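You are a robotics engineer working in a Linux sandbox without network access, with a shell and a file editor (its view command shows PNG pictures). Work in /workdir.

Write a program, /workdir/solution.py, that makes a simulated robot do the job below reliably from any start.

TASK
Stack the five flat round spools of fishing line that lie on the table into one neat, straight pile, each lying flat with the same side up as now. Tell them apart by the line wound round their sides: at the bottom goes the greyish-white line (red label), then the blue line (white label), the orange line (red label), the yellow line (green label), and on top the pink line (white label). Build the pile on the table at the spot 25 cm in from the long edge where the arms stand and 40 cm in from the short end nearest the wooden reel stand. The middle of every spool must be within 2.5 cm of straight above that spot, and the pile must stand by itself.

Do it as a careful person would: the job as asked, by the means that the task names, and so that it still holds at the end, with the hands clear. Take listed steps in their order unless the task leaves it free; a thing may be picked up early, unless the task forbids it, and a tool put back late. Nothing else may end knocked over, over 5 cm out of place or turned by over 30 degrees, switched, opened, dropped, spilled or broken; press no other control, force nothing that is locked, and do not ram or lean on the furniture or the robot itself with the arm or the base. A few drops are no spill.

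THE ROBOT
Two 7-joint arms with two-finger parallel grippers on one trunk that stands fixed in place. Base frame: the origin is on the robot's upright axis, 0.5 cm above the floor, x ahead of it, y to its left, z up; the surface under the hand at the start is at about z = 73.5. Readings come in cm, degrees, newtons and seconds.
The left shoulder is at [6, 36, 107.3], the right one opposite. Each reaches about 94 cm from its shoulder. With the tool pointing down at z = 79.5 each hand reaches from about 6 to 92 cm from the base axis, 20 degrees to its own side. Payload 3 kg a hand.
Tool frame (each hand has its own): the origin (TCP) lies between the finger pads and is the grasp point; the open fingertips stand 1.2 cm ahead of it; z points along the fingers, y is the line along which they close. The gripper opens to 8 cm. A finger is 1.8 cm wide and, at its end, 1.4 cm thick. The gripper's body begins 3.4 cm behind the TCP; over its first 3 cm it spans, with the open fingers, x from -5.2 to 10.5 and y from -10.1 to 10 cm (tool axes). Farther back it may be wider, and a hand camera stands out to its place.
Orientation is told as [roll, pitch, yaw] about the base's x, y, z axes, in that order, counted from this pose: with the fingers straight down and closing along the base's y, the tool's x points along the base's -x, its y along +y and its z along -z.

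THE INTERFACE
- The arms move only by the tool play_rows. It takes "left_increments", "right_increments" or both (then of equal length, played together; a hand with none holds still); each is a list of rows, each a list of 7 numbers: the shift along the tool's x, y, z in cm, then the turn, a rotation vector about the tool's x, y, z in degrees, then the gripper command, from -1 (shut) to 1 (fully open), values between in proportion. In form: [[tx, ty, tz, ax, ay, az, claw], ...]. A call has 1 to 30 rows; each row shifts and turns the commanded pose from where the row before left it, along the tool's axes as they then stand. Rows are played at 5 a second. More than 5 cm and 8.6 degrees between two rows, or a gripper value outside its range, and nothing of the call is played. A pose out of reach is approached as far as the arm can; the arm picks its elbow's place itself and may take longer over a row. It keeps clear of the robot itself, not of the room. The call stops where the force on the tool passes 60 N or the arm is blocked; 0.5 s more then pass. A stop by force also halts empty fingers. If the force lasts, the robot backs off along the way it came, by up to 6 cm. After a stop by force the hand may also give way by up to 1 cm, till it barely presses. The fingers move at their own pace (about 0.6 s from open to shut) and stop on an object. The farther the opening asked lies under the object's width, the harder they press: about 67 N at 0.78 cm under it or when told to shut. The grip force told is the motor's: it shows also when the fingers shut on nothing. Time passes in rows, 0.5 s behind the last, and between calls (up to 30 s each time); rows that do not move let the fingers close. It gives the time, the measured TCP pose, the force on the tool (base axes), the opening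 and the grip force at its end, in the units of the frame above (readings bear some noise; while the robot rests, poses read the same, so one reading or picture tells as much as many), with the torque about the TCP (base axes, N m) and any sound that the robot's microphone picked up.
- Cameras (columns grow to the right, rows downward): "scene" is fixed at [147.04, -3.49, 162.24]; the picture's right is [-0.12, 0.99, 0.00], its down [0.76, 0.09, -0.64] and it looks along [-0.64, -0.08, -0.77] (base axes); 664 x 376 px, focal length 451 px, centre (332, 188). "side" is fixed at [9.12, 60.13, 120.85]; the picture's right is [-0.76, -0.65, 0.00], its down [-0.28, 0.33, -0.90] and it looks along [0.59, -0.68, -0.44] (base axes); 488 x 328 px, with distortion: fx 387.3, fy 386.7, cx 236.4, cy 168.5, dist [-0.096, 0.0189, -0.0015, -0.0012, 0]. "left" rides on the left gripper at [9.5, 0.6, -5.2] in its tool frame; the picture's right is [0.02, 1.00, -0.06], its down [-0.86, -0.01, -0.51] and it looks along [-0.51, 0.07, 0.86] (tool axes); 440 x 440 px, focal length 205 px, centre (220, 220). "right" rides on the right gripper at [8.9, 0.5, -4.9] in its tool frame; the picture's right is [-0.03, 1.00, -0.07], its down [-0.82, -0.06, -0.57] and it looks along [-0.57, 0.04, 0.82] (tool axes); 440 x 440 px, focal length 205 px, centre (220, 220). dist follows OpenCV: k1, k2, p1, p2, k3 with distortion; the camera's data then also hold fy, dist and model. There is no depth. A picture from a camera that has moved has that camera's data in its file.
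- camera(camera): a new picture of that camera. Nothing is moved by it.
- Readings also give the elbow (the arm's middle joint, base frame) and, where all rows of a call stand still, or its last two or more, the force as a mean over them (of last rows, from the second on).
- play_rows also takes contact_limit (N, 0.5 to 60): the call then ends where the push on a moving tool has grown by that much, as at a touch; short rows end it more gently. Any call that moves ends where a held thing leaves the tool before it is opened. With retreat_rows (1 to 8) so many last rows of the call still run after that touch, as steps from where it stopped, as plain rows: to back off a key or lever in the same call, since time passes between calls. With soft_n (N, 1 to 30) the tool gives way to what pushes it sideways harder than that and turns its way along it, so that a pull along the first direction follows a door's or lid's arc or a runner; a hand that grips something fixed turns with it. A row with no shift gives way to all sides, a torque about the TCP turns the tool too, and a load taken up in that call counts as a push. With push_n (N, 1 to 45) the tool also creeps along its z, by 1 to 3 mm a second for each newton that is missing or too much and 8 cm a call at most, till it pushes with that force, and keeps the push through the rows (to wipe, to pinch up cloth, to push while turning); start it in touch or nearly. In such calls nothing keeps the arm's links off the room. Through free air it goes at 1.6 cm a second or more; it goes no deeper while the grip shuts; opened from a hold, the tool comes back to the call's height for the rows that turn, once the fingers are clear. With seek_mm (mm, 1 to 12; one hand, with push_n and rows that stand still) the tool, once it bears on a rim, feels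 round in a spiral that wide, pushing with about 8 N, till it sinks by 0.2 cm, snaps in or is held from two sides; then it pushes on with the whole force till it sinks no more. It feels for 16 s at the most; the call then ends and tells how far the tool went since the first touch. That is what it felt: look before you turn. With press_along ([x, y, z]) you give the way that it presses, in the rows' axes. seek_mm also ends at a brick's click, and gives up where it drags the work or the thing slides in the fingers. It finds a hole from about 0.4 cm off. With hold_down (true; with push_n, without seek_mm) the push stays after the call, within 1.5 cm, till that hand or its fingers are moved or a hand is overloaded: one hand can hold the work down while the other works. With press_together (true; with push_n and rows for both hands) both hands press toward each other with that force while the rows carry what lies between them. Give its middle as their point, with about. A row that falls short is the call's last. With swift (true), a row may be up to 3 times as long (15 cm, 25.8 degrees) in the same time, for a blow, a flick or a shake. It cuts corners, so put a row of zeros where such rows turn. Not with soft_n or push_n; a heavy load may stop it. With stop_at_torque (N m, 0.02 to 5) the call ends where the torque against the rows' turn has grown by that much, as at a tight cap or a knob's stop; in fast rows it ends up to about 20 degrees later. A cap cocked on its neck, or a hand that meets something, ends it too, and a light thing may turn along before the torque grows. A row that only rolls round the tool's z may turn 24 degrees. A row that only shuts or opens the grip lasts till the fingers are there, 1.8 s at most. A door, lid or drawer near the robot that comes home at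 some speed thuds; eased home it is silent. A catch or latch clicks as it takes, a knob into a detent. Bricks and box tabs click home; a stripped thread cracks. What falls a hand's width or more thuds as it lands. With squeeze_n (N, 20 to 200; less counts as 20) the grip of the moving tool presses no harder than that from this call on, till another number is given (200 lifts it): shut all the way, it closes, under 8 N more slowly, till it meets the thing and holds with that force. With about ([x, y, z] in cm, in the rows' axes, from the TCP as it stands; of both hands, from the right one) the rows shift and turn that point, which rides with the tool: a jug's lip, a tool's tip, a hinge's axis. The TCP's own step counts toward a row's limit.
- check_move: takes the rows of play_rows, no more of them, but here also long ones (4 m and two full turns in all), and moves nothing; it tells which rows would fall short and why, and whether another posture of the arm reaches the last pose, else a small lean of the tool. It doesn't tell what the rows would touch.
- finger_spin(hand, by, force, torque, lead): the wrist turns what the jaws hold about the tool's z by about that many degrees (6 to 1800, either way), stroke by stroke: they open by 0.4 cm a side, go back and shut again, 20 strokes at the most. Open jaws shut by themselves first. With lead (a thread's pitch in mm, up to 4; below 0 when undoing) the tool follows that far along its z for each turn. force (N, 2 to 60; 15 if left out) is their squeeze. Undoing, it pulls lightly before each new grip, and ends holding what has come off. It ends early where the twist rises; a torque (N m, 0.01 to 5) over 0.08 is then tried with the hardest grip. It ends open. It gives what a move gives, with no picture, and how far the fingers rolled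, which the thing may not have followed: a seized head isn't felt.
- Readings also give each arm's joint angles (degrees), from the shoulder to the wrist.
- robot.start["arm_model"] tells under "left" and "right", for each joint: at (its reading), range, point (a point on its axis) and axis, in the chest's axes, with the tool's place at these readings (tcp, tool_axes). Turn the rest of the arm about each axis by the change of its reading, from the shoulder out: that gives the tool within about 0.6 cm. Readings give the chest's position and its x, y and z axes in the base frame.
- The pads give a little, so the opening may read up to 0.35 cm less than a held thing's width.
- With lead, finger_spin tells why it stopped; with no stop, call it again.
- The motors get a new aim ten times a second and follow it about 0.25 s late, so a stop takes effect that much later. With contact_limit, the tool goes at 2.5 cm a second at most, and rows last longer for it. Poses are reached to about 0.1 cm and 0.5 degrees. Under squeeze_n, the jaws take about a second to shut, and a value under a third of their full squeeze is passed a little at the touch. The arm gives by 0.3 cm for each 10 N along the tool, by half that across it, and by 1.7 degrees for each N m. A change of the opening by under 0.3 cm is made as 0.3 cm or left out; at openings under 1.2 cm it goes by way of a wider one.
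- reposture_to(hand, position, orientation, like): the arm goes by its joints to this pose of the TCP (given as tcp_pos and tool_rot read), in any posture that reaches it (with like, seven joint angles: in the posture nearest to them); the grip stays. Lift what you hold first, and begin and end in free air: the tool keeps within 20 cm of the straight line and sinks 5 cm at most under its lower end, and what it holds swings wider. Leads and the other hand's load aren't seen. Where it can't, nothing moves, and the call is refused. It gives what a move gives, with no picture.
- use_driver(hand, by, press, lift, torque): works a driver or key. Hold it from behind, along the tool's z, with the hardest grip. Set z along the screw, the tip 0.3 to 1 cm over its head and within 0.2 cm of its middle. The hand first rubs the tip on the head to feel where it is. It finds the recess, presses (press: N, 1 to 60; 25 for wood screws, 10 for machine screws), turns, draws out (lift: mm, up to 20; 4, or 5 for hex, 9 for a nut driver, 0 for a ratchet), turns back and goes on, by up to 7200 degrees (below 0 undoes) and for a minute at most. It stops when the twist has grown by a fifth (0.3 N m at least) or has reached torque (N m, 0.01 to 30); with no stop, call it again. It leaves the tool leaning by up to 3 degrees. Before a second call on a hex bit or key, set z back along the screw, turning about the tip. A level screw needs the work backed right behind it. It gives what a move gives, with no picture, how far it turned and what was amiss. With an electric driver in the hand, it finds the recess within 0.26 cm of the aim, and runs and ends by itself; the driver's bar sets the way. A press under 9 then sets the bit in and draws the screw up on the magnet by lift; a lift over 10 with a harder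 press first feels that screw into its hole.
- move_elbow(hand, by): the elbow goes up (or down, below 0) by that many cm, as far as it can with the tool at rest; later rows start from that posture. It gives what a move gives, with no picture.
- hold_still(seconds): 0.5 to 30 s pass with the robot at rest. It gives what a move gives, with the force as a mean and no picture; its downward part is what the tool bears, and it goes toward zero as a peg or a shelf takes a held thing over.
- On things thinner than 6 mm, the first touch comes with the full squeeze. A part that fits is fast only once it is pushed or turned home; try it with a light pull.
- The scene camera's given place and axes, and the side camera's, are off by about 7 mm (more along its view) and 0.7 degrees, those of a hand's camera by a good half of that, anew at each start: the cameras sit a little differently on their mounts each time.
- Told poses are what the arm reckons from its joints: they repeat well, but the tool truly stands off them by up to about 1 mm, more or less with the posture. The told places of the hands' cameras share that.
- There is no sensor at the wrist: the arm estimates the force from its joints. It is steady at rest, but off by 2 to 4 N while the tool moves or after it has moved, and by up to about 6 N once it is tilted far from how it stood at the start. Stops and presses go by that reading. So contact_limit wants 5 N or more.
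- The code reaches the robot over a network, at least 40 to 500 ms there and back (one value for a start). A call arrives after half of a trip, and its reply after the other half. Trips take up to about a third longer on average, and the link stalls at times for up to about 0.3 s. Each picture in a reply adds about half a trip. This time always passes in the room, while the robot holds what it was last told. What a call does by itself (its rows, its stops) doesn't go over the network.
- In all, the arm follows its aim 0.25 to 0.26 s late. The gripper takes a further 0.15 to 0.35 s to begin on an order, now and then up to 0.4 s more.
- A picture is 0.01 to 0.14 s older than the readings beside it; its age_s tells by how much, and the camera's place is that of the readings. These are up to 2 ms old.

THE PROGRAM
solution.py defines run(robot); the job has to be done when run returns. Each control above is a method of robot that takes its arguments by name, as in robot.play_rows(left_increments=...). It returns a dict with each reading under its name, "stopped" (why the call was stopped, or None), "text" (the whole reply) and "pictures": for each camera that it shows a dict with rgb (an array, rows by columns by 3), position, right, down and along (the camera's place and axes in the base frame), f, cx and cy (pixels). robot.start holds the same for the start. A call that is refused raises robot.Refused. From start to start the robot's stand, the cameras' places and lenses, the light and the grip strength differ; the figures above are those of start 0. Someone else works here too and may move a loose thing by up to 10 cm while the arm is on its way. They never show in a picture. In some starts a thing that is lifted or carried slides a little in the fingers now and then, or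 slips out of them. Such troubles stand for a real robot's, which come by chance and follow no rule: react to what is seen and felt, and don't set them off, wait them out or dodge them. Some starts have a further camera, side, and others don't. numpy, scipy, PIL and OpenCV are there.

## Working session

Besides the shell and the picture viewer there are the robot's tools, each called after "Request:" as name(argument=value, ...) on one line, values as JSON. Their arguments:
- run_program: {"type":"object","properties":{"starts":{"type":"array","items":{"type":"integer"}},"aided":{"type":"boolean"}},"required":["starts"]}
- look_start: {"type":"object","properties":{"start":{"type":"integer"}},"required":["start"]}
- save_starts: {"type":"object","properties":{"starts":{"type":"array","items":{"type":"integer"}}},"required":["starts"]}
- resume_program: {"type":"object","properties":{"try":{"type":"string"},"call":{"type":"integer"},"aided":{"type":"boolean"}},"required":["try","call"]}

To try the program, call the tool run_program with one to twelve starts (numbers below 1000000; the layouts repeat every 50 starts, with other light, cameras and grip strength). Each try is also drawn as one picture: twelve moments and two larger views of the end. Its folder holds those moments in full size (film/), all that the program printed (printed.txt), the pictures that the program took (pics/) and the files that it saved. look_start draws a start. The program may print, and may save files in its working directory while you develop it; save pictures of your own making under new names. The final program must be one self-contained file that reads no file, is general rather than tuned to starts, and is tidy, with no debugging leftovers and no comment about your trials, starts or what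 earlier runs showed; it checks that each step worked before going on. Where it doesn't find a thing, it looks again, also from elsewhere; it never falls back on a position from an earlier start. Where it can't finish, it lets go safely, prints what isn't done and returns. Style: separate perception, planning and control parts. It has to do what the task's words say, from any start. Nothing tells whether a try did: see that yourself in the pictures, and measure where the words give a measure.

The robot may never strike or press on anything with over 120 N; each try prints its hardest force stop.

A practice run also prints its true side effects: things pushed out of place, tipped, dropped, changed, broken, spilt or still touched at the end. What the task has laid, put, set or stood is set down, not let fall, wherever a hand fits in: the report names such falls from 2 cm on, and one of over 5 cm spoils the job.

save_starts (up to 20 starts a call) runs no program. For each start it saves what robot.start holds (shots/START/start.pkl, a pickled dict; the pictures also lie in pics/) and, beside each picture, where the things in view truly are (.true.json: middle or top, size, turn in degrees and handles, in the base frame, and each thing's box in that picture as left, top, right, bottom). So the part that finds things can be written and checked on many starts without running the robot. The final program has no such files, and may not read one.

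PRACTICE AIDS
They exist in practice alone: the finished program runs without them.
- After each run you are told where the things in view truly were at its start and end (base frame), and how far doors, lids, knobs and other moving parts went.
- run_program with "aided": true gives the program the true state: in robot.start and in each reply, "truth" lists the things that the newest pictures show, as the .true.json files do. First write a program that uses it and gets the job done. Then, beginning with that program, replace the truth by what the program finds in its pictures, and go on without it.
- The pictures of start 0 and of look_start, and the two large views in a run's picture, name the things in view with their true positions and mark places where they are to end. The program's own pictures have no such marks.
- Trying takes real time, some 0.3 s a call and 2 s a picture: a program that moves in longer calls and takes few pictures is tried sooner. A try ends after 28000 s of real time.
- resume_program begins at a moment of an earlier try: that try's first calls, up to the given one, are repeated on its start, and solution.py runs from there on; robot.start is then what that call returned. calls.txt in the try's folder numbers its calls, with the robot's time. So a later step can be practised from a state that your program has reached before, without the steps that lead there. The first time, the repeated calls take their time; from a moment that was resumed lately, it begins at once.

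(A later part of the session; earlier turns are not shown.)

Request:
run_program(starts=[124,115,117,118,119,120,122,123,125,128])

```text
start 124: the program ran to its end; ended at 512 s after 198 calls; force stops 0; side effects: none; picture: runs/025_start124/film.png
truly, at the start (base frame, cm): mono line spool middle [56.7, 10.6, 74.9], turned -83.0 degrees; right table end top [76.9, -7.7, 73.7], turned -89.0 degrees; mono line spool middle [56.7, 24.1, 74.9], turned -100.0 degrees; mono line spool middle [67.5, 13.8, 74.9], turned -80.0 degrees; braid line spool middle [52.5, -23.5, 74.9], turned -70.0 degrees; mono line spool middle [68.3, -24.6, 74.9], turned -71.0 degrees; lid middle [44.5, -37.2, 88.2], turned 37.0 degrees; lid middle [86.0, 21.4, 94.7], turned 85.0 degrees; penetrating oil can middle [44.5, -37.2, 81.4], turned 37.0 degrees; take-up spool middle [69.0, 49.4, 82.1], turned -19.0 degrees; water bottle middle [86.0, 21.4, 84.3], turned 85.0 degrees; motor shaft middle [70.5, 53.8, 82.1], turned to -0.0 degrees (shut 0.0, open 360.0); line guide middle [77.8, 52.9, 83.9], slid to 0.0 (shut -5.0, open 3.6); tackle box latch middle [75.3, -27.9, 76.7], turned to -0.0 degrees (shut 0.0, open 80.0); small sinker middle [78.2, -20.2, 74.7], turned 7.0 degrees; counter wheel middle [88.8, 45.9, 81.5], turned to -0.0 degrees (shut 0.0, open 360.0)
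truly, at the end (base frame, cm): mono line spool middle [62.0, -5.6, 74.9], turned -102.0 degrees; right table end top [76.9, -7.7, 73.7], turned -89.0 degrees; mono line spool middle [61.9, -5.6, 77.3], turned -110.0 degrees; mono line spool middle [61.9, -5.5, 79.7], turned -101.0 degrees; braid line spool middle [61.8, -5.6, 82.1], turned -62.0 degrees; mono line spool middle [61.7, -5.6, 84.5], turned -61.0 degrees; lid middle [44.5, -37.2, 88.2], turned 37.0 degrees; penetrating oil can middle [44.5, -37.2, 81.4], turned 37.0 degrees; lid middle [86.0, 21.4, 94.7], turned 85.0 degrees; tackle box latch middle [75.3, -27.9, 76.7], turned to -0.0 degrees (shut 0.0, open 80.0)
truly, parts that move: motor shaft turns from 0 (shut) to 360 (open) degrees: -0 at the start, -0 to -0 on the way, -0 at the end; line guide slides from -50 (shut) to 36 (open) mm: 0 at the start, 0 to 0 on the way, 0 at the end; tackle box latch turns from 0 (shut) to 80 (open) degrees: -0 at the start, -0 to -0 on the way, -0 at the end; counter wheel turns from 0 (shut) to 360 (open) degrees: -0 at the start, -0 to -0 on the way, -0 at the end; tackle box lid turns from 0 (shut) to 115 (open) degrees: -0 at the start, -0 to -0 on the way, -0 at the end; spool axle turns from 0 (shut) to 360 (open) degrees: 0 at the start, 0 to 0 on the way, 0 at the end; shoe lock screw turns from 0 (shut) to 180 (open) degrees: 0 at the start, 0 to 0 on the way, 0 at the end; reset button slides from 0 (shut) to 3 (open) mm: -0 at the start, -0 to -0 on the way, -0 at the end
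All five spools are stacked on the spot.

start 115: the program ran to its end; ended at 488 s after 188 calls; force stops 0; side effects: none; picture: runs/025_start115/film.png
truly, at the start (base frame, cm): mono line spool middle [58.3, 9.0, 74.4], turned -109.0 degrees; right table end top [78.9, -9.6, 73.2], turned -92.0 degrees; mono line spool middle [59.0, 20.7, 74.4], turned -108.0 degrees; mono line spool middle [72.0, 12.1, 74.4], turned -101.0 degrees; braid line spool middle [55.2, -24.6, 74.4], turned -81.0 degrees; mono line spool middle [68.9, -24.6, 74.4], turned -90.0 degrees; lid middle [53.2, 38.2, 89.4], turned -18.0 degrees; penetrating oil can middle [53.2, 38.2, 81.8], turned -18.0 degrees; take-up spool middle [73.3, 47.8, 81.6], turned -22.0 degrees; line guide middle [82.3, 50.9, 83.4], slid to 0.0 (shut -5.0, open 3.6); big sinker middle [78.4, -5.1, 74.0], turned -89.0 degrees; shoe lock screw middle [90.5, 42.3, 76.9], turned to 0.0 degrees (shut 0.0, open 180.0); counter wheel middle [93.1, 43.5, 81.0], turned to -0.0 degrees (shut 0.0, open 360.0); tackle box latch middle [79.0, -29.5, 76.2], turned to -0.0 degrees (shut 0.0, open 80.0); counter shoe middle [92.3, 44.2, 77.7], slid to 0.0 (shut 0.0, open 4.0); big sinker middle [79.3, -9.1, 74.0], turned -95.0 degrees
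truly, at the end (base frame, cm): mono line spool middle [64.1, -7.0, 74.4], turned -140.0 degrees; right table end top [78.9, -9.6, 73.2], turned -92.0 degrees; mono line spool middle [63.9, -6.9, 76.8], turned -110.0 degrees; mono line spool middle [63.9, -6.8, 79.2], turned -82.0 degrees; braid line spool middle [64.0, -6.9, 81.6], turned -89.0 degrees; mono line spool middle [64.0, -7.0, 84.0], turned -100.0 degrees; lid middle [53.2, 38.2, 89.4], turned -18.0 degrees; penetrating oil can middle [53.2, 38.2, 81.8], turned -18.0 degrees; tackle box latch middle [79.0, -29.5, 76.2], turned to -0.0 degrees (shut 0.0, open 80.0)
truly, parts that move: line guide slides from -50 (shut) to 36 (open) mm: 0 at the start, 0 to 0 on the way, 0 at the end; shoe lock screw turns from 0 (shut) to 180 (open) degrees: 0 at the start, 0 to 0 on the way, 0 at the end; counter wheel turns from 0 (shut) to 360 (open) degrees: -0 at the start, -0 to -0 on the way, -0 at the end; tackle box latch turns from 0 (shut) to 80 (open) degrees: -0 at the start, -0 to -0 on the way, -0 at the end; counter shoe slides from 0 (shut) to 40 (open) mm: 0 at the start, 0 to 0 on the way, 0 at the end; tackle box lid turns from 0 (shut) to 115 (open) degrees: -0 at the start, -0 to -0 on the way, -0 at the end; spool axle turns from 0 (shut) to 360 (open) degrees: 0 at the start, 0 to 0 on the way, 0 at the end; motor shaft turns from 0 (shut) to 360 (open) degrees: -0 at the start, -0 to -0 on the way, -0 at the end
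All five spools are stacked on the spot.

start 117: the program ran to its end; ended at 425 s after 176 calls; force stops 0; side effects: none; picture: runs/025_start117/film.png
truly, at the start (base frame, cm): mono line spool middle [57.1, 14.6, 75.0], turned -77.0 degrees; right table end top [78.7, -1.3, 73.8], turned -87.0 degrees; mono line spool middle [57.3, 27.9, 75.0], turned -99.0 degrees; mono line spool middle [70.3, 20.8, 75.0], turned -78.0 degrees; braid line spool middle [54.2, -18.8, 75.0], turned -102.0 degrees; mono line spool middle [69.9, -16.5, 75.0], turned -95.0 degrees; lid middle [48.5, 47.4, 94.8], turned 66.0 degrees; water bottle middle [48.5, 47.4, 84.4], turned 66.0 degrees; tackle box latch middle [77.3, -16.3, 76.8], turned to -0.0 degrees (shut 0.0, open 80.0); fishing float middle [78.1, -26.6, 75.6], turned -109.0 degrees; fishing float middle [83.2, -25.9, 75.6], turned -109.0 degrees; tackle box lid middle [85.6, -19.0, 77.9], turned to -0.0 degrees (shut 0.0, open 115.0); take-up spool middle [68.2, 55.5, 82.2], turned -17.0 degrees; tackle box middle [85.7, -19.1, 75.7], turned -109.0 degrees; small sinker middle [82.8, -9.9, 74.8], turned -12.0 degrees; fishing float middle [86.8, -29.5, 75.6], turned -109.0 degrees
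truly, at the end (base frame, cm): mono line spool middle [63.5, -0.1, 75.0], turned -96.0 degrees; right table end top [78.7, -1.3, 73.8], turned -87.0 degrees; mono line spool middle [63.5, 0.1, 77.4], turned -96.0 degrees; mono line spool middle [63.4, -0.1, 79.8], turned -56.0 degrees; braid line spool middle [63.4, -0.1, 82.2], turned -110.0 degrees; mono line spool middle [63.4, -0.2, 84.6], turned -105.0 degrees; lid middle [48.5, 47.4, 94.8], turned 66.0 degrees; tackle box latch middle [77.3, -16.3, 76.8], turned to -0.0 degrees (shut 0.0, open 80.0); water bottle middle [48.5, 47.4, 84.4], turned 66.0 degrees; fishing float middle [78.1, -26.6, 75.6], turned -109.0 degrees
truly, parts that move: tackle box latch turns from 0 (shut) to 80 (open) degrees: -0 at the start, -0 to -0 on the way, -0 at the end; tackle box lid turns from 0 (shut) to 115 (open) degrees: -0 at the start, -0 to -0 on the way, -0 at the end; line guide slides from -50 (shut) to 36 (open) mm: 0 at the start, 0 to 0 on the way, 0 at the end; spool axle turns from 0 (shut) to 360 (open) degrees: 0 at the start, 0 to 0 on the way, 0 at the end; counter wheel turns from 0 (shut) to 360 (open) degrees: -0 at the start, -0 to -0 on the way, -0 at the end; motor shaft turns from 0 (shut) to 360 (open) degrees: -0 at the start, -0 to -0 on the way, -0 at the end; reset button slides from 0 (shut) to 3 (open) mm: -0 at the start, -0 to -0 on the way, -0 at the end; shoe lock screw turns from 0 (shut) to 180 (open) degrees: 0 at the start, 0 to 0 on the way, 0 at the end
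All five spools are stacked on the spot.

start 118: the program ran to its end; ended at 399 s after 176 calls; force stops 0; side effects: none; picture: runs/025_start118/film.png
truly, at the start (base frame, cm): mono line spool middle [58.1, 5.7, 74.9], turned -95.0 degrees; right table end top [75.4, -12.9, 73.7], turned -95.0 degrees; mono line spool middle [59.4, 18.9, 74.9], turned -86.0 degrees; mono line spool middle [69.1, 9.1, 74.9], turned -86.0 degrees; braid line spool middle [48.7, -26.9, 74.9], turned -92.0 degrees; mono line spool middle [64.1, -29.1, 74.9], turned -81.0 degrees; lead line middle [76.7, 43.3, 83.1]; take-up spool middle [73.4, 44.8, 82.1], turned -25.0 degrees; tackle box latch middle [73.1, -32.2, 76.8], turned to -0.0 degrees (shut 0.0, open 80.0); fishing float middle [76.4, -42.3, 75.7], turned -95.0 degrees; big sinker middle [75.2, -8.3, 74.6], turned -92.0 degrees; small sinker middle [76.9, -24.6, 74.8], turned 2.0 degrees; tackle box lid middle [82.0, -32.9, 78.0], turned to -0.0 degrees (shut 0.0, open 115.0); line guide middle [82.6, 47.3, 83.8], slid to 0.0 (shut -5.0, open 3.6); fishing float middle [81.2, -40.4, 75.7], turned -95.0 degrees; tackle box middle [82.1, -33.1, 75.6], turned -95.0 degrees
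truly, at the end (base frame, cm): mono line spool middle [60.6, -9.5, 74.9], turned -113.0 degrees; right table end top [75.4, -12.9, 73.7], turned -95.0 degrees; mono line spool middle [60.7, -9.2, 77.3], turned -92.0 degrees; mono line spool middle [60.6, -9.2, 79.7], turned -116.0 degrees; braid line spool middle [60.7, -9.3, 82.1], turned -115.0 degrees; mono line spool middle [60.7, -9.2, 84.5], turned -100.0 degrees; tackle box latch middle [73.1, -32.2, 76.8], turned to -0.0 degrees (shut 0.0, open 80.0)
truly, parts that move: tackle box latch turns from 0 (shut) to 80 (open) degrees: -0 at the start, -0 to -0 on the way, -0 at the end; tackle box lid turns from 0 (shut) to 115 (open) degrees: -0 at the start, -0 to -0 on the way, -0 at the end; line guide slides from -50 (shut) to 36 (open) mm: 0 at the start, 0 to 0 on the way, 0 at the end; spool axle turns from 0 (shut) to 360 (open) degrees: 0 at the start, 0 to 0 on the way, 0 at the end; counter wheel turns from 0 (shut) to 360 (open) degrees: -0 at the start, -0 to -0 on the way, -0 at the end; motor shaft turns from 0 (shut) to 360 (open) degrees: -0 at the start, -0 to -0 on the way, -0 at the end; reset button slides from 0 (shut) to 3 (open) mm: -0 at the start, -0 to -0 on the way, -0 at the end; speed dial turns from 0 (shut) to 240 (open) degrees: 0 at the start, 0 to 0 on the way, 0 at the end
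All five spools are stacked on the spot.

start 119: the program ran to its end; ended at 505 s after 187 calls; force stops 0; side effects: none; picture: runs/025_start119/film.png
truly, at the start (base frame, cm): mono line spool middle [62.2, 18.7, 75.9], turned -90.0 degrees; right table end top [83.8, 2.6, 74.7], turned -87.0 degrees; mono line spool middle [63.2, 32.1, 75.9], turned -92.0 degrees; mono line spool middle [73.9, 23.5, 75.9], turned -67.0 degrees; braid line spool middle [60.8, -13.9, 75.9], turned -93.0 degrees; mono line spool middle [75.8, -14.4, 75.9], turned -82.0 degrees; lid middle [79.9, 40.1, 90.3], turned 42.0 degrees; tackle box latch middle [84.5, -18.1, 77.7], turned to -0.0 degrees (shut 0.0, open 80.0); lid middle [91.0, 33.0, 95.7], turned -44.0 degrees; penetrating oil can middle [79.9, 40.1, 82.9], turned 42.0 degrees; small sinker middle [88.5, -10.6, 75.7], turned 0.0 degrees; fishing float middle [87.6, -28.1, 76.6], turned -96.0 degrees; big sinker middle [84.2, 3.2, 75.5], turned -89.0 degrees; tackle box lid middle [93.3, -18.9, 78.9], turned to -0.0 degrees (shut 0.0, open 115.0); small sinker middle [92.1, -10.9, 75.7], turned -6.0 degrees; big sinker middle [82.9, 7.0, 75.5], turned -84.0 degrees
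truly, at the end (base frame, cm): mono line spool middle [68.7, 3.9, 75.9], turned -98.0 degrees; right table end top [83.8, 2.6, 74.7], turned -87.0 degrees; mono line spool middle [68.6, 4.0, 78.3], turned -89.0 degrees; mono line spool middle [68.8, 4.0, 80.7], turned -58.0 degrees; braid line spool middle [68.7, 3.8, 83.1], turned -89.0 degrees; mono line spool middle [68.5, 3.8, 85.5], turned -86.0 degrees; lid middle [79.9, 40.1, 90.3], turned 42.0 degrees; lid middle [91.0, 33.0, 95.7], turned -44.0 degrees; penetrating oil can middle [79.9, 40.1, 82.9], turned 42.0 degrees; tackle box latch middle [84.5, -18.1, 77.7], turned to -0.0 degrees (shut 0.0, open 80.0); water bottle middle [91.0, 33.0, 85.3], turned -44.0 degrees
truly, parts that move: tackle box latch turns from 0 (shut) to 80 (open) degrees: -0 at the start, -0 to -0 on the way, -0 at the end; tackle box lid turns from 0 (shut) to 115 (open) degrees: -0 at the start, -0 to -0 on the way, -0 at the end; line guide slides from -50 (shut) to 36 (open) mm: 0 at the start, 0 to 0 on the way, 0 at the end; counter wheel turns from 0 (shut) to 360 (open) degrees: -0 at the start, -0 to -0 on the way, -0 at the end; spool axle turns from 0 (shut) to 360 (open) degrees: 0 at the start, 0 to 0 on the way, 0 at the end; counter shoe slides from 0 (shut) to 40 (open) mm: 0 at the start, 0 to 0 on the way, 0 at the end; shoe lock screw turns from 0 (shut) to 180 (open) degrees: 0 at the start, 0 to 0 on the way, 0 at the end
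All five spools are stacked on the spot.

start 120: the program ran to its end; ended at 421 s after 172 calls; force stops 0; side effects: none; picture: runs/025_start120/film.png
truly, at the start (base frame, cm): mono line spool middle [61.5, 22.0, 76.1], turned -96.0 degrees; right table end top [83.0, 6.5, 74.9], turned -83.0 degrees; mono line spool middle [59.1, 33.7, 76.1], turned -82.0 degrees; mono line spool middle [72.9, 28.6, 76.1], turned -74.0 degrees; braid line spool middle [61.9, -12.9, 76.1], turned -82.0 degrees; mono line spool middle [73.8, -11.4, 76.1], turned -71.0 degrees; lid middle [71.9, 46.4, 95.9], turned -152.0 degrees; lid middle [42.9, 48.8, 90.0], turned 25.0 degrees; water bottle middle [71.9, 46.4, 85.5], turned -152.0 degrees; penetrating oil can middle [42.9, 48.8, 82.9], turned 25.0 degrees; take-up spool middle [69.3, 62.5, 83.3], turned -14.0 degrees; line guide middle [77.7, 66.8, 85.0], slid to 0.0 (shut -5.0, open 3.6)
truly, at the end (base frame, cm): mono line spool middle [67.7, 6.9, 76.1], turned -124.0 degrees; right table end top [83.0, 6.5, 74.9], turned -83.0 degrees; mono line spool middle [67.9, 7.0, 78.5], turned -90.0 degrees; mono line spool middle [67.9, 7.1, 80.9], turned -53.0 degrees; braid line spool middle [67.9, 7.0, 83.3], turned -90.0 degrees; mono line spool middle [68.0, 6.9, 85.7], turned -59.0 degrees; lid middle [71.9, 46.4, 95.9], turned -152.0 degrees; lid middle [42.9, 48.8, 90.0], turned 25.0 degrees; water bottle middle [71.9, 46.4, 85.5], turned -152.0 degrees; penetrating oil can middle [42.9, 48.8, 82.9], turned 25.0 degrees; tackle box latch middle [83.8, -16.2, 77.8], turned to -0.0 degrees (shut 0.0, open 80.0)
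truly, parts that move: line guide slides from -50 (shut) to 36 (open) mm: 0 at the start, 0 to 0 on the way, 0 at the end; tackle box latch turns from 0 (shut) to 80 (open) degrees: -0 at the start, -0 to -0 on the way, -0 at the end; tackle box lid turns from 0 (shut) to 115 (open) degrees: -0 at the start, -0 to -0 on the way, -0 at the end; counter wheel turns from 0 (shut) to 360 (open) degrees: -0 at the start, -0 to -0 on the way, -0 at the end; spool axle turns from 0 (shut) to 360 (open) degrees: 0 at the start, 0 to 0 on the way, 0 at the end; counter shoe slides from 0 (shut) to 40 (open) mm: 0 at the start, 0 to 0 on the way, 0 at the end; shoe lock screw turns from 0 (shut) to 180 (open) degrees: 0 at the start, 0 to 0 on the way, 0 at the end
All five spools are stacked on the spot.

start 122: the program ran to its end; ended at 579 s after 243 calls; force stops 0; side effects: none; picture: runs/025_start122/film.png
truly, at the start (base frame, cm): mono line spool middle [60.8, 10.7, 75.1], turned -94.0 degrees; right table end top [78.7, -7.7, 74.0], turned -95.0 degrees; mono line spool middle [62.2, 24.8, 75.1], turned -89.0 degrees; mono line spool middle [72.5, 15.9, 75.1], turned -112.0 degrees; braid line spool middle [52.8, -21.5, 75.1], turned -100.0 degrees; mono line spool middle [66.7, -21.4, 75.1], turned -97.0 degrees; lid middle [59.2, 46.7, 94.9], turned 66.0 degrees; fishing float middle [72.8, -33.1, 75.9], turned -126.0 degrees; tackle box latch middle [75.2, -22.7, 77.1], turned to -0.0 degrees (shut 0.0, open 80.0); water bottle middle [59.2, 46.7, 84.6], turned 66.0 degrees; fishing float middle [78.0, -34.0, 75.9], turned -126.0 degrees; tackle box lid middle [82.6, -27.8, 78.3], turned to -0.0 degrees (shut 0.0, open 115.0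); fishing float middle [80.5, -38.6, 75.9], turned -126.0 degrees; lead line middle [80.0, 48.4, 83.4]; tackle box middle [82.5, -28.0, 75.9], turned -126.0 degrees; take-up spool middle [76.8, 49.9, 82.3], turned -25.0 degrees
truly, at the end (base frame, cm): mono line spool middle [64.0, -4.0, 75.1], turned -95.0 degrees; right table end top [78.7, -7.7, 74.0], turned -95.0 degrees; mono line spool middle [64.0, -4.1, 77.5], turned -89.0 degrees; mono line spool middle [63.9, -4.0, 79.9], turned -141.0 degrees; braid line spool middle [64.0, -4.1, 82.3], turned -110.0 degrees; mono line spool middle [72.4, -13.3, 75.1], turned -98.0 degrees; lid middle [59.2, 46.7, 94.9], turned 66.0 degrees; tackle box latch middle [75.2, -22.7, 77.1], turned to -0.0 degrees (shut 0.0, open 80.0); fishing float middle [72.8, -33.1, 75.9], turned -126.0 degrees; tackle box lid middle [82.6, -27.8, 78.3], turned to -0.0 degrees (shut 0.0, open 115.0); water bottle middle [59.2, 46.7, 84.6], turned 66.0 degrees
truly, parts that move: tackle box latch turns from 0 (shut) to 80 (open) degrees: -0 at the start, -0 to -0 on the way, -0 at the end; tackle box lid turns from 0 (shut) to 115 (open) degrees: -0 at the start, -0 to -0 on the way, -0 at the end; line guide slides from -50 (shut) to 36 (open) mm: 0 at the start, 0 to 0 on the way, 0 at the end; motor shaft turns from 0 (shut) to 360 (open) degrees: -0 at the start, -0 to -0 on the way, -0 at the end; shoe lock screw turns from 0 (shut) to 180 (open) degrees: 0 at the start, 0 to 0 on the way, 0 at the end; counter wheel turns from 0 (shut) to 360 (open) degrees: -0 at the start, -0 to -0 on the way, -0 at the end; counter shoe slides from 0 (shut) to 40 (open) mm: 0 at the start, 0 to 0 on the way, 0 at the end
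Looking again: the fingers did not meet the surface
Looking again: there is no room to take the pink spool
Looking again: there is no room to take the pink spool
Looking again: there is no room to take the pink spool
Looking again: there is no room to take the pink spool
Looking again: there is no room to take the pink spool
Looking again: there is no room to take the pink spool
Looking again: there is no room to take the pink spool
Looking again: there is no room to take the pink spool
Looking again: there is no room to take the pink spool
Not finished; not on the pile: pink (there is no room to take the pink spool)

start 123: the program ran to its end; ended at 403 s after 176 calls; force stops 0; side effects: none; picture: runs/025_start123/film.png
truly, at the start (base frame, cm): mono line spool middle [60.5, 7.9, 76.1], turned -75.0 degrees; right table end top [80.1, -11.5, 74.9], turned -92.0 degrees; mono line spool middle [60.8, 20.3, 76.1], turned -82.0 degrees; mono line spool middle [72.5, 12.2, 76.1], turned -78.0 degrees; braid line spool middle [55.0, -26.3, 76.1], turned -107.0 degrees; mono line spool middle [69.6, -27.9, 76.1], turned -91.0 degrees; take-up spool middle [75.2, 46.0, 83.3], turned -22.0 degrees; tackle box latch middle [77.5, -32.9, 78.1], turned to -0.0 degrees (shut 0.0, open 80.0); small sinker middle [79.9, -24.5, 76.0], turned 12.0 degrees; tackle box lid middle [86.6, -31.9, 79.3], turned to -0.0 degrees (shut 0.0, open 115.0); fishing float middle [82.6, -42.5, 76.8], turned -85.0 degrees; small sinker middle [83.7, -24.1, 76.0], turned 5.0 degrees; line guide middle [84.2, 48.9, 85.1], slid to 0.0 (shut -5.0, open 3.6); tackle box middle [86.7, -32.1, 76.9], turned -85.0 degrees; lid middle [93.3, 11.2, 95.9], turned 88.0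 degrees; fishing float middle [87.1, -39.6, 76.8], turned -85.0 degrees
truly, at the end (base frame, cm): mono line spool middle [65.2, -8.6, 76.1], turned -97.0 degrees; right table end top [80.1, -11.5, 74.9], turned -92.0 degrees; mono line spool middle [65.1, -8.8, 78.5], turned -100.0 degrees; mono line spool middle [65.1, -8.8, 80.9], turned -106.0 degrees; braid line spool middle [65.0, -8.8, 83.3], turned -125.0 degrees; mono line spool middle [64.8, -8.7, 85.7], turned -114.0 degrees; lid middle [93.3, 11.2, 95.9], turned 88.0 degrees; tackle box latch middle [77.5, -32.9, 78.1], turned to -0.0 degrees (shut 0.0, open 80.0); small sinker middle [79.9, -24.5, 76.0], turned 12.0 degrees
truly, parts that move: tackle box latch turns from 0 (shut) to 80 (open) degrees: -0 at the start, -0 to -0 on the way, -0 at the end; tackle box lid turns from 0 (shut) to 115 (open) degrees: -0 at the start, -0 to -0 on the way, -0 at the end; line guide slides from -50 (shut) to 36 (open) mm: 0 at the start, 0 to 0 on the way, 0 at the end; spool axle turns from 0 (shut) to 360 (open) degrees: 0 at the start, 0 to 0 on the way, 0 at the end; counter wheel turns from 0 (shut) to 360 (open) degrees: -0 at the start, -0 to -0 on the way, -0 at the end; motor shaft turns from 0 (shut) to 360 (open) degrees: -0 at the start, -0 to -0 on the way, -0 at the end; shoe lock screw turns from 0 (shut) to 180 (open) degrees: 0 at the start, 0 to 0 on the way, 0 at the end; counter shoe slides from 0 (shut) to 40 (open) mm: 0 at the start, 0 to 0 on the way, 0 at the end
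Looking again: a hand was held up on its way
All five spools are stacked on the spot.

start 125: the program ran to its end; ended at 405 s after 175 calls; force stops 0; side effects: none; picture: runs/025_start125/film.png
truly, at the start (base frame, cm): mono line spool middle [56.1, 23.7, 75.4], turned -66.0 degrees; right table end top [77.6, 9.0, 74.2], turned -84.0 degrees; mono line spool middle [54.6, 36.4, 75.4], turned -70.0 degrees; mono line spool middle [66.2, 29.7, 75.4], turned -87.0 degrees; braid line spool middle [55.5, -10.2, 75.4], turned -70.0 degrees; mono line spool middle [70.2, -7.6, 75.4], turned -77.0 degrees; tackle box latch middle [79.1, -10.5, 77.3], turned to -0.0 degrees (shut 0.0, open 80.0); tackle box lid middle [88.1, -9.3, 78.5], turned to -0.0 degrees (shut 0.0, open 115.0); small sinker middle [81.4, -2.1, 75.2], turned 12.0 degrees; fishing float middle [84.4, -19.9, 76.1], turned -84.0 degrees; small sinker middle [85.1, -1.7, 75.2], turned 6.0 degrees; tackle box middle [88.2, -9.5, 76.1], turned -84.0 degrees; fishing float middle [88.9, -17.0, 76.1], turned -84.0 degrees; small sinker middle [88.9, -1.3, 75.2], turned 13.0 degrees; lid middle [82.7, 38.5, 95.2], turned 113.0 degrees; big sinker middle [77.9, 9.7, 75.0], turned -84.0 degrees
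truly, at the end (base frame, cm): mono line spool middle [62.6, 9.6, 75.4], turned -53.0 degrees; right table end top [77.6, 9.0, 74.2], turned -84.0 degrees; mono line spool middle [62.5, 9.6, 77.8], turned -70.0 degrees; mono line spool middle [62.5, 9.6, 80.2], turned -68.0 degrees; braid line spool middle [62.6, 9.6, 82.6], turned -68.0 degrees; mono line spool middle [62.4, 9.5, 85.0], turned -44.0 degrees; lid middle [82.7, 38.5, 95.2], turned 113.0 degrees; water bottle middle [82.7, 38.5, 84.8], turned 113.0 degrees; tackle box latch middle [79.1, -10.5, 77.3], turned to -0.0 degrees (shut 0.0, open 80.0)
truly, parts that move: tackle box latch turns from 0 (shut) to 80 (open) degrees: -0 at the start, -0 to -0 on the way, -0 at the end; tackle box lid turns from 0 (shut) to 115 (open) degrees: -0 at the start, -0 to -0 on the way, -0 at the end; counter wheel turns from 0 (shut) to 360 (open) degrees: -0 at the start, -0 to -0 on the way, -0 at the end; line guide slides from -50 (shut) to 36 (open) mm: 0 at the start, 0 to 0 on the way, 0 at the end; spool axle turns from 0 (shut) to 360 (open) degrees: 0 at the start, 0 to 0 on the way, 0 at the end; counter shoe slides from 0 (shut) to 40 (open) mm: 0 at the start, 0 to 0 on the way, 0 at the end; shoe lock screw turns from 0 (shut) to 180 (open) degrees: 0 at the start, 0 to 0 on the way, 0 at the end; motor shaft turns from 0 (shut) to 360 (open) degrees: -0 at the start, -0 to -0 on the way, -0 at the end
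All five spools are stacked on the spot.

start 128: the program ran to its end; ended at 458 s after 174 calls; force stops 0; side effects: none; picture: runs/025_start128/film.png
truly, at the start (base frame, cm): mono line spool middle [64.4, 7.3, 76.0], turned -103.0 degrees; right table end top [82.6, -11.9, 74.8], turned -94.0 degrees; mono line spool middle [66.0, 20.9, 76.0], turned -93.0 degrees; mono line spool middle [75.6, 11.9, 76.0], turned -83.0 degrees; braid line spool middle [56.3, -26.1, 76.0], turned -93.0 degrees; mono line spool middle [71.9, -28.3, 76.0], turned -101.0 degrees; tackle box latch middle [79.7, -34.1, 77.9], turned to -0.0 degrees (shut 0.0, open 80.0); small sinker middle [82.1, -25.9, 75.9], turned 12.0 degrees; big sinker middle [82.9, -11.5, 75.7], turned -98.0 degrees; big sinker middle [82.2, -7.5, 75.7], turned -92.0 degrees; small sinker middle [85.7, -25.5, 75.9], turned 6.0 degrees; lid middle [94.5, 20.7, 95.8], turned -25.0 degrees
truly, at the end (base frame, cm): mono line spool middle [67.9, -8.6, 76.0], turned -114.0 degrees; right table end top [82.6, -11.9, 74.8], turned -94.0 degrees; mono line spool middle [67.7, -8.6, 78.4], turned -123.0 degrees; mono line spool middle [67.9, -8.5, 80.8], turned -113.0 degrees; braid line spool middle [68.0, -8.6, 83.2], turned -102.0 degrees; mono line spool middle [67.8, -8.7, 85.6], turned -100.0 degrees; lid middle [94.5, 20.7, 95.8], turned -25.0 degrees; tackle box latch middle [79.7, -34.1, 77.9], turned to -0.0 degrees (shut 0.0, open 80.0); small sinker middle [82.1, -25.9, 75.9], turned 12.0 degrees
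truly, parts that move: tackle box latch turns from 0 (shut) to 80 (open) degrees: -0 at the start, -0 to -0 on the way, -0 at the end; tackle box lid turns from 0 (shut) to 115 (open) degrees: -0 at the start, -0 to -0 on the way, -0 at the end; line guide slides from -50 (shut) to 36 (open) mm: 0 at the start, 0 to 0 on the way, 0 at the end; spool axle turns from 0 (shut) to 360 (open) degrees: 0 at the start, 0 to 0 on the way, 0 at the end; motor shaft turns from 0 (shut) to 360 (open) degrees: -0 at the start, -0 to -0 on the way, -0 at the end; shoe lock screw turns from 0 (shut) to 180 (open) degrees: 0 at the start, 0 to 0 on the way, 0 at the end; counter wheel turns from 0 (shut) to 360 (open) degrees: -0 at the start, -0 to -0 on the way, -0 at the end; counter shoe slides from 0 (shut) to 40 (open) mm: 0 at the start, 0 to 0 on the way, 0 at the end
All five spools are stacked on the spot.
```

```bash
cd /workdir && cat build.sh && wc -l src/* && cat src/a_head.py src/b_see.py
```

```text
#!/bin/bash
# build.sh shim|debug|final
cd /workdir/src
case $1 in
 shim) cat a_head.py b_shim.py c_plan.py d_control.py z_debug.py;;
 debug) cat a_head.py b_see.py c_plan.py d_control.py z_debug.py;;
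 final) cat a_head.py b_see.py c_plan.py d_control.py;;
esac > /workdir/solution.py
python3 -m py_compile /workdir/solution.py
   62 src/a_head.py
  320 src/b_see.py
   42 src/b_shim.py
  228 src/c_plan.py
  307 src/d_control.py
   64 src/z_debug.py
 1023 total
"""Stack five spools of fishing line on a spot measured from the table's edges.

A spool is wider than a gripper opens, so both hands clasp it from opposite
sides, each with its two fingertips. Where two hands have no room, one hand
first slides the spool into the open by a light press on its top.

Units are cm, degrees and newtons. A hand's pose is (x, y, height over the
table, yaw, lean); yaw is the way its camera faces.
"""
from collections import namedtuple
from contextlib import suppress
from itertools import product

import cv2
import numpy as np
from scipy import ndimage
from scipy.optimize import least_squares, linear_sum_assignment
from scipy.spatial.transform import Rotation

ORDER = ("greyish-white", "blue", "orange", "yellow", "pink")
FROM_LONG_EDGE, FROM_SHORT_END = 25.0, 40.0

# Rough sizes to begin with; heights and the clasp's width are settled by touch.
RADIUS, ROUGH_THICKNESS, ROUGH_TABLE_Z = 4.5, 2.4, 74.0

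SIDE = {"left": 1, "right": -1}
AREA = (np.array([20.0, -75.0]), np.array([110.0, 85.0]))   # corners of the mapped area


class Setback(Exception):
    """A step did not work; the scene has to be looked at again."""


def heading(angle):
    return np.stack([np.cos(np.radians(angle)), np.sin(np.radians(angle))], axis=-1)


def bearing(vectors):
    return np.degrees(np.arctan2(vectors[..., 1], vectors[..., 0]))


def norm(vectors):
    return np.linalg.norm(vectors, axis=-1)


def unit(vectors):
    return vectors / norm(vectors)[..., None]


def grid(low, high, step):
    return np.stack(np.meshgrid(*map(np.arange, low, high, (step, step)), indexing="ij"), axis=-1)


def lifted(xy, z):
    return np.insert(xy, 2, z, axis=-1)


def tool_axes(roll, pitch, yaw):
    turn = Rotation.from_euler("xyz", [roll, pitch, yaw], degrees=True)
    return turn.as_matrix() @ np.diag([-1.0, 1.0, -1.0])


# ---------------------------------------------------------------- perception

PIXEL = 0.2             # of the pictures that are laid flat on the spools' tops
HOLE_RADIUS, LABEL_RADIUS, LINE_RADIUS = 0.6, 3.8, 4.0
TABLE_COLOUR = np.array([1.1, 1.0, 0.82])
GREY, RED, GREEN = (1.0, 0.98, 0.92), (1.0, 0.42, 0.33), (0.75, 1.0, 0.7)
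BLUE, ORANGE, YELLOW, PINK = (0.48, 0.7, 1.0), (1.0, 0.5, 0.22), (1.0, 1.0, 0.28), (1.0, 0.58, 0.66)
LINE_COLOURS = unit(np.array([GREY, BLUE, ORANGE, YELLOW, PINK]))
LABEL_COLOURS = unit(np.array([RED, GREY, RED, GREEN, GREY]))
TALLEST = 26            # things are mapped up to this height
EDGE_ROUNDING = 0.35    # the table reaches this far beyond its flat top
SHADOW_WIDTH = 2.5      # of the shade round a spool's foot
FINGER_ANGLE = 49.0     # beyond this angle from the tool's axis a camera sees its own hand


class View:
    """A picture from a hand's camera, with its geometry."""

    def __init__(self, hand, picture, hand_axes):
        self.hand, self.hand_axes = hand, hand_axes
        self.raw = self.rgb = np.asarray(picture["rgb"], np.float32)
        self.focal, self.middle = picture["f"], np.array([picture["cx"], picture["cy"]]) - 0.5
        self.told = (np.array(picture["position"]),
                     np.column_stack([picture[name] for name in ("right", "down", "along")]))
        self.position, self.axes = self.told

    def correct(self, mount):
        """Allows for the camera's shift and turn on its bracket, given in the tool frame."""
        self.position = self.told[0] + self.hand_axes @ mount[:3]
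        turn = Rotation.from_rotvec(self.hand_axes @ mount[3:], degrees=True)
        self.axes = turn.as_matrix() @ self.told[1]

    def project(self, points):
        ahead = (points - self.position) @ self.axes
        return self.middle + self.focal * ahead[..., :2] / np.maximum(ahead[..., 2:], 1e-2)

    def sample(self, points, image=None):
        """The picture's values at a 2-D array of points, and which points are in view."""
        pixels = self.project(points).astype(np.float32)
        inside = (np.abs(pixels - self.middle) < self.middle - 1).all(axis=-1)
        sine, cosine = heading(90 - FINGER_ANGLE)
        clear = (points - self.position) @ (self.hand_axes @ [cosine, 0, sine]) > 0
        values = cv2.remap(self.rgb if image is None else image, pixels, None, cv2.INTER_LINEAR,
                           borderMode=cv2.BORDER_REPLICATE)
        return values, inside & clear


def ring_mean(image, inner, outer, pattern=np.ones_like):
    """The mean over a ring round each pixel, weighted by a pattern of twice the angle."""
    span = (np.ceil(outer / PIXEL) + 1) * PIXEL
    offsets = grid([-span] * 2, [span + PIXEL / 2] * 2, PIXEL)
    ring = np.clip(np.minimum(norm(offsets) - inner, outer - norm(offsets)) / PIXEL + 0.5, 0, 1)
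    kernel = ring * pattern(2 * np.arctan2(offsets[..., 1], offsets[..., 0])) / ring.sum()
    return cv2.filter2D(np.float32(image), -1, kernel)


def find_discs(view, z, low, high):
    """The centres of spool tops at the height z: each a round rim about a dark hole."""
    cells = grid(low, high, PIXEL)
    flat, seen = view.sample(lifted(cells, z))
    smooth = cv2.GaussianBlur(flat, (0, 0), 1.0)
    du, dv = (np.gradient(smooth, PIXEL, axis=axis) for axis in (0, 1))
    strength = (du ** 2 + dv ** 2).sum(axis=-1) + 0.04
    rim = (LABEL_RADIUS - 0.3, RADIUS + 0.1)
    roundness = (ring_mean(seen * (du ** 2 - dv ** 2).sum(axis=-1) / strength, *rim, np.cos)
                 + ring_mean(seen * (2 * du * dv).sum(axis=-1) / strength, *rim, np.sin))
    light = np.log(flat.max(axis=-1) + 0.05)
    hole = ring_mean(light, HOLE_RADIUS + 0.1, HOLE_RADIUS + 0.5) - ring_mean(light, -1, HOLE_RADIUS)
    score = seen * np.maximum(roundness, 0) * np.sqrt(np.maximum(hole, 0))
    peaks = score == ndimage.maximum_filter(score, int(2 * RADIUS / PIXEL))
    return cells[peaks & seen & (roundness > 0.35) & (hole > 0.15)]


def find_spools(views, z, window, spread, least):
    """Discs on which at least so many views agree, the best seen first.

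    Each is a list of sightings (view, centre).
    """
    sightings = [(view, centre) for view in views for centre in find_discs(view, z, *window)]
    groups = []
    while sightings:
        centres = np.array([centre for _, centre in sightings])
        near = norm(centres[:, None] - centres) < spread
        members = near[near.sum(axis=1).argmax()]
        if members.sum() < least:
            break
        groups.append([sighting for sighting, member in zip(sightings, members) if member])
        apart = norm(centres - centre_of(groups[-1])) > 1.5 * RADIUS
        sightings = [sighting for sighting, keep in zip(sightings, apart) if keep]
    return groups


def centre_of(sightings):
    return np.median([centre for _, centre in sightings], axis=0)


def agreement(sightings):
    return sum(1 - norm(centre - centre_of(sightings)) for _, centre in sightings)


def mismatch(sightings, z):
    """How unlike each spool of ORDER a disc is, by its line and by its label."""
    lines, widths, labels = [], [], []
    for view, centre in sightings:
        away = view.position - [*centre, z]
        ring = centre + np.array([1.8, 2.4, 3.0])[:, None, None] * heading(np.arange(0, 360, 10))
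        colours, seen = view.sample(lifted(ring, z))
        labels.append(np.median(colours[seen], axis=0))
        # The top flange hides the upper part of the line.
        band = ROUGH_THICKNESS - 0.5 - (RADIUS - LINE_RADIUS) * away[2] / (norm(away[:2]) + 0.1)
        width = band * view.focal * norm(away[:2]) / norm(away) ** 2
        arc = centre + LINE_RADIUS * heading(bearing(away) + np.arange(-40, 41, 5))
        colours, seen = view.sample(lifted(arc, z - ROUGH_THICKNESS + 0.25 + band / 2)[None])
        if width > 2 and seen.all():
            lines.append(np.median(colours[0], axis=0))
            widths.append(width ** 2)
    least_glare = sorted(labels, key=sum)[len(labels) // 4]
    by_label = 0.5 * norm(LABEL_COLOURS - unit(least_glare + 0.01))
    if not lines:
        return by_label + 0.2
    return by_label + norm(LINE_COLOURS - unit(np.average(lines, axis=0, weights=widths) + 0.01))


def calibrate(groups, z):
    """The cameras' mount errors and the tops' height that make all sightings agree."""
    sightings = [(index, view, view.project(lifted(centre, z)))
                 for index, group in enumerate(groups) for view, centre in group]

    def unpack(values):
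        return dict(zip(SIDE, values[:12].reshape(2, 6))), values[12], values[13:].reshape(-1, 2)

    def errors(values):
        mounts, top, centres = unpack(values)
        misses = []
        for index, view, pixel in sightings:
            view.correct(mounts[view.hand])
            misses.extend(view.project(np.append(centres[index], top)) - pixel)
        return np.concatenate([np.divide(misses, 0.6), values[:12] / 0.3])

    guess = np.concatenate([np.zeros(12), [z], *map(centre_of, groups)])
    return unpack(least_squares(errors, guess, loss="soft_l1", f_scale=2.0, max_nfev=15).x)[:2]


def table_colour(views):
    """The table's colour as one camera shows it."""
    samples = [view.sample(lifted(grid((48, -30), (75, 45), 1.0), ROUGH_TABLE_Z)) for view in views]
    return np.median(np.concatenate([colours[seen] for colours, seen in samples]), axis=0)


def without_specks(mask, least):
    patches, _ = ndimage.label(mask)
    return mask & (np.bincount(patches.ravel())[patches] >= least)


def table_mask(view):
    """1 where a picture shows bare table: a large, even stretch of its tint, in light or shade."""
    colour = np.log(cv2.GaussianBlur(view.rgb, (0, 0), 1.2) / TABLE_COLOUR + 0.02)
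    light = colour.mean(axis=-1)
    alike = (norm(colour - light[..., None]) < 0.075) & (light > -0.7) & (light < 0.45)
    even = np.hypot(*np.gradient(light)) < 0.032
    return np.float32(without_specks(ndimage.binary_opening(alike & even, iterations=3), 600))


class Table:
    """The table's corner at the arms' long edge and the short end within their reach."""

    def __init__(self, views, z):
        step = 0.25
        cells = grid(*AREA, step)
        colours, seen = map(np.array, zip(*[view.sample(lifted(cells, z)) for view in views]))
        tints = ((colours[..., :2] - colours[..., 2:]) / (TABLE_COLOUR[:2] - TABLE_COLOUR[2])).min(axis=-1)
        tint = np.ma.median(np.ma.array(tints.clip(0, 1.2), mask=~seen), axis=0).filled(0)
        slope = np.stack(np.gradient(ndimage.gaussian_filter(tint, 1.5), step), axis=-1)
        slope /= ndimage.maximum_filter(norm(slope), 9)[..., None] + 0.1
        known = ndimage.binary_erosion(seen.any(axis=0), iterations=6)
        points, slope = cells[known], slope[known] * step ** 2

        def border(inward, among):
            """Length and offset of the longest straight border with the table on its inward side."""
            counts, bins = np.histogram(points[among] @ inward, 2400, (-120, 120),
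                                        weights=slope[among] @ inward)
            lengths = ndimage.gaussian_filter1d(counts, 3) * 14
            return lengths.max(), bins[lengths.argmax()] - EDGE_ROUNDING

        steep = norm(slope) > 0.25 * step ** 2
        angle = max(np.arange(-25, 25, 0.1), key=lambda angle: border(heading(angle), steep)[0])
        self.inward = heading(angle)
        long_length, long_offset = border(self.inward, steep)
        front = steep & (np.abs(points @ self.inward - long_offset - 18) < 18)
        self.along = max(heading(angle + np.array([90, -90])), key=lambda way: border(way, front)[0])
        short_length, short_offset = border(self.along, front)
        if long_length < 40 or short_length < 15:
            raise Setback("the table's edges were not found")
        self.corner = long_offset * self.inward + short_offset * self.along
        self.goal = self.corner + FROM_LONG_EDGE * self.inward + FROM_SHORT_END * self.along

    def inset(self, xy):
        return np.minimum((xy - self.corner) @ self.inward, (xy - self.corner) @ self.along)


def map_heights(views, z, table, spool_centres):
    """The height of other things, for each square cm of AREA.

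    Space is empty where a camera sees bare table through it, unless several others
    find bare table hidden by it. What is not empty counts if it stands on the table
    or hides it so, and is taken to be as tall as the tallest part nearby.
    """
    cells = grid(*AREA, 1.0)
    tops = np.arange(1, TALLEST + 1)
    masks = [table_mask(view) for view in views]
    clear, hiding = np.zeros((2, len(tops), *cells.shape[:2]), int)
    for i, height in enumerate(tops - 0.5):
        open_table = ndimage.binary_erosion(clear[0] > 0)
        for view, mask in zip(views, masks):
            bare, seen = view.sample(lifted(cells, z + height), mask)
            behind = cells + (cells - view.position[:2]) * height / (view.position[2] - z - height)
            clear[i] += seen & (bare > 0.9) & (table.inset(behind) > 0)
            hiding[i] += seen & (bare < 0.1) & ndimage.map_coordinates(
                open_table, np.moveaxis(behind - AREA[0], -1, 0), order=0)
    solid = clear <= hiding // 3
    support = np.cumsum(np.where(solid, 1, -3), axis=0)
    standing = tops[support.argmax(axis=0)] * (support.max(axis=0) > 0) * (table.inset(cells) > 2)
    hanging = (tops[:, None, None] * without_specks(solid & (hiding >= 3), 12)).max(axis=0)
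    heights = np.maximum(standing, hanging)
    heights[norm(cells[:, :, None] - spool_centres).min(axis=-1) < RADIUS + SHADOW_WIDTH] = 0
    heights *= without_specks(heights > 0, 5)
    return np.where(heights > 2, ndimage.maximum_filter(heights, 7), heights)


class Scene:
    """What is known of the cameras, the table and the spools; begins with a round of views."""

    def __init__(self, views):
        self.gains = {hand: TABLE_COLOUR / table_colour([view for view in views if view.hand == hand])
                      for hand in SIDE}
        self.mounts = {hand: np.zeros(6) for hand in SIDE}
        self.thickness = ROUGH_THICKNESS
        self.prepare(views)
        groups = find_spools(views, ROUGH_TABLE_Z + self.thickness, AREA, 2.5, 3)[:len(ORDER)]
        if len(groups) < 3:
            raise Setback("the spools were not found")
        self.mounts, top = calibrate(groups, ROUGH_TABLE_Z + self.thickness)
        self.table_z = top - self.thickness
        self.prepare(views)
        self.table = Table(views, self.table_z)
        self.centres = np.zeros((len(ORDER), 2))
        self.levels = np.zeros(len(ORDER), int)

    def prepare(self, views):
        for view in views:
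            view.correct(self.mounts[view.hand])
            view.rgb = np.float32(view.raw * self.gains[view.hand])

    def settle_heights(self, table, top):
        """Takes the heights that were felt in place of those that were seen."""
        for mount in self.mounts.values():
            mount[2] -= top - self.thickness
        self.table_z += table
        self.thickness = top - table

    def top(self, index):
        return (self.levels[index] + 1) * self.thickness

    def others(self, index):
        return [(self.centres[i], self.top(i)) for i in range(len(ORDER)) if i != index]

    def stacked(self):
        """How many spools, from the bottom up, are in their places."""
        placed = (self.levels == np.arange(len(ORDER))) & (norm(self.centres - self.table.goal) < 0.9)
        return int(np.cumprod(placed).sum())

    def spool_near(self, views, centre, level):
        """The sightings of a spool that lies flat at that level over that point, if any."""
        z = self.table_z + (level + 1) * self.thickness
        least = max(min(len(views), 2), len(views) // 3)
        groups = find_spools(views, z, (centre - 11, centre + 11), 1.2, least)
        return next((group for group in groups if norm(centre_of(group) - centre) < RADIUS), [])

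    def update(self, views):
        """Finds the pile's top and the loose spools; tells whether all are accounted for."""
        self.prepare(views)
        tops = [self.spool_near(views, self.table.goal, level)
                for level in range(min(self.levels.max() + 2, len(ORDER)))]
        level = int(np.argmax([agreement(top) for top in tops]))
        piled = level + 1 if level else 0
        z = self.table_z + self.thickness
        groups = []
        for group in find_spools(views, z, AREA, 1.2, 1):
            centre = centre_of(group)
            sure = len(group) > 1 or norm(self.centres - centre).min() < 1.5
            on_pile = piled and norm(centre - self.table.goal) < 1.8 * RADIUS
            if sure and not on_pile and self.table.inset(centre) > 0:
                groups.append(group)
        if len(groups) < len(ORDER) - piled:
            return False
        if piled < len(ORDER):
            found = np.array([centre_of(group) for group in groups])
            cost = np.array([mismatch(group, z) - 0.07 * len(group) for group in groups]).T
            cost += 0.015 * np.minimum(norm(self.centres[:, None] - found), 12)
            self.centres[piled:] = found[linear_sum_assignment(cost[piled:])[1]]
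        if piled:
            self.centres[level] = centre_of(tops[level])
        self.levels = np.array([i if i < piled else 0 for i in range(len(ORDER))])
        return True

    def close_look(self, index, views):
        """Measures a spool from nearby, makes sure of its colours and gives how far off it was."""
        self.prepare(views)
        group = self.spool_near(views, self.centres[index], self.levels[index])
        if not group:
            return np.inf
        moved = norm(centre_of(group) - self.centres[index])
        self.centres[index] = centre_of(group)
        cost = mismatch(group, self.table_z + self.top(index))
        other = int(cost.argmin())
        if len(group) > 1 and other > index and cost[other] < cost[index] - 0.15:
            self.centres[[index, other]] = self.centres[[other, index]]
            return np.inf
        return moved
```

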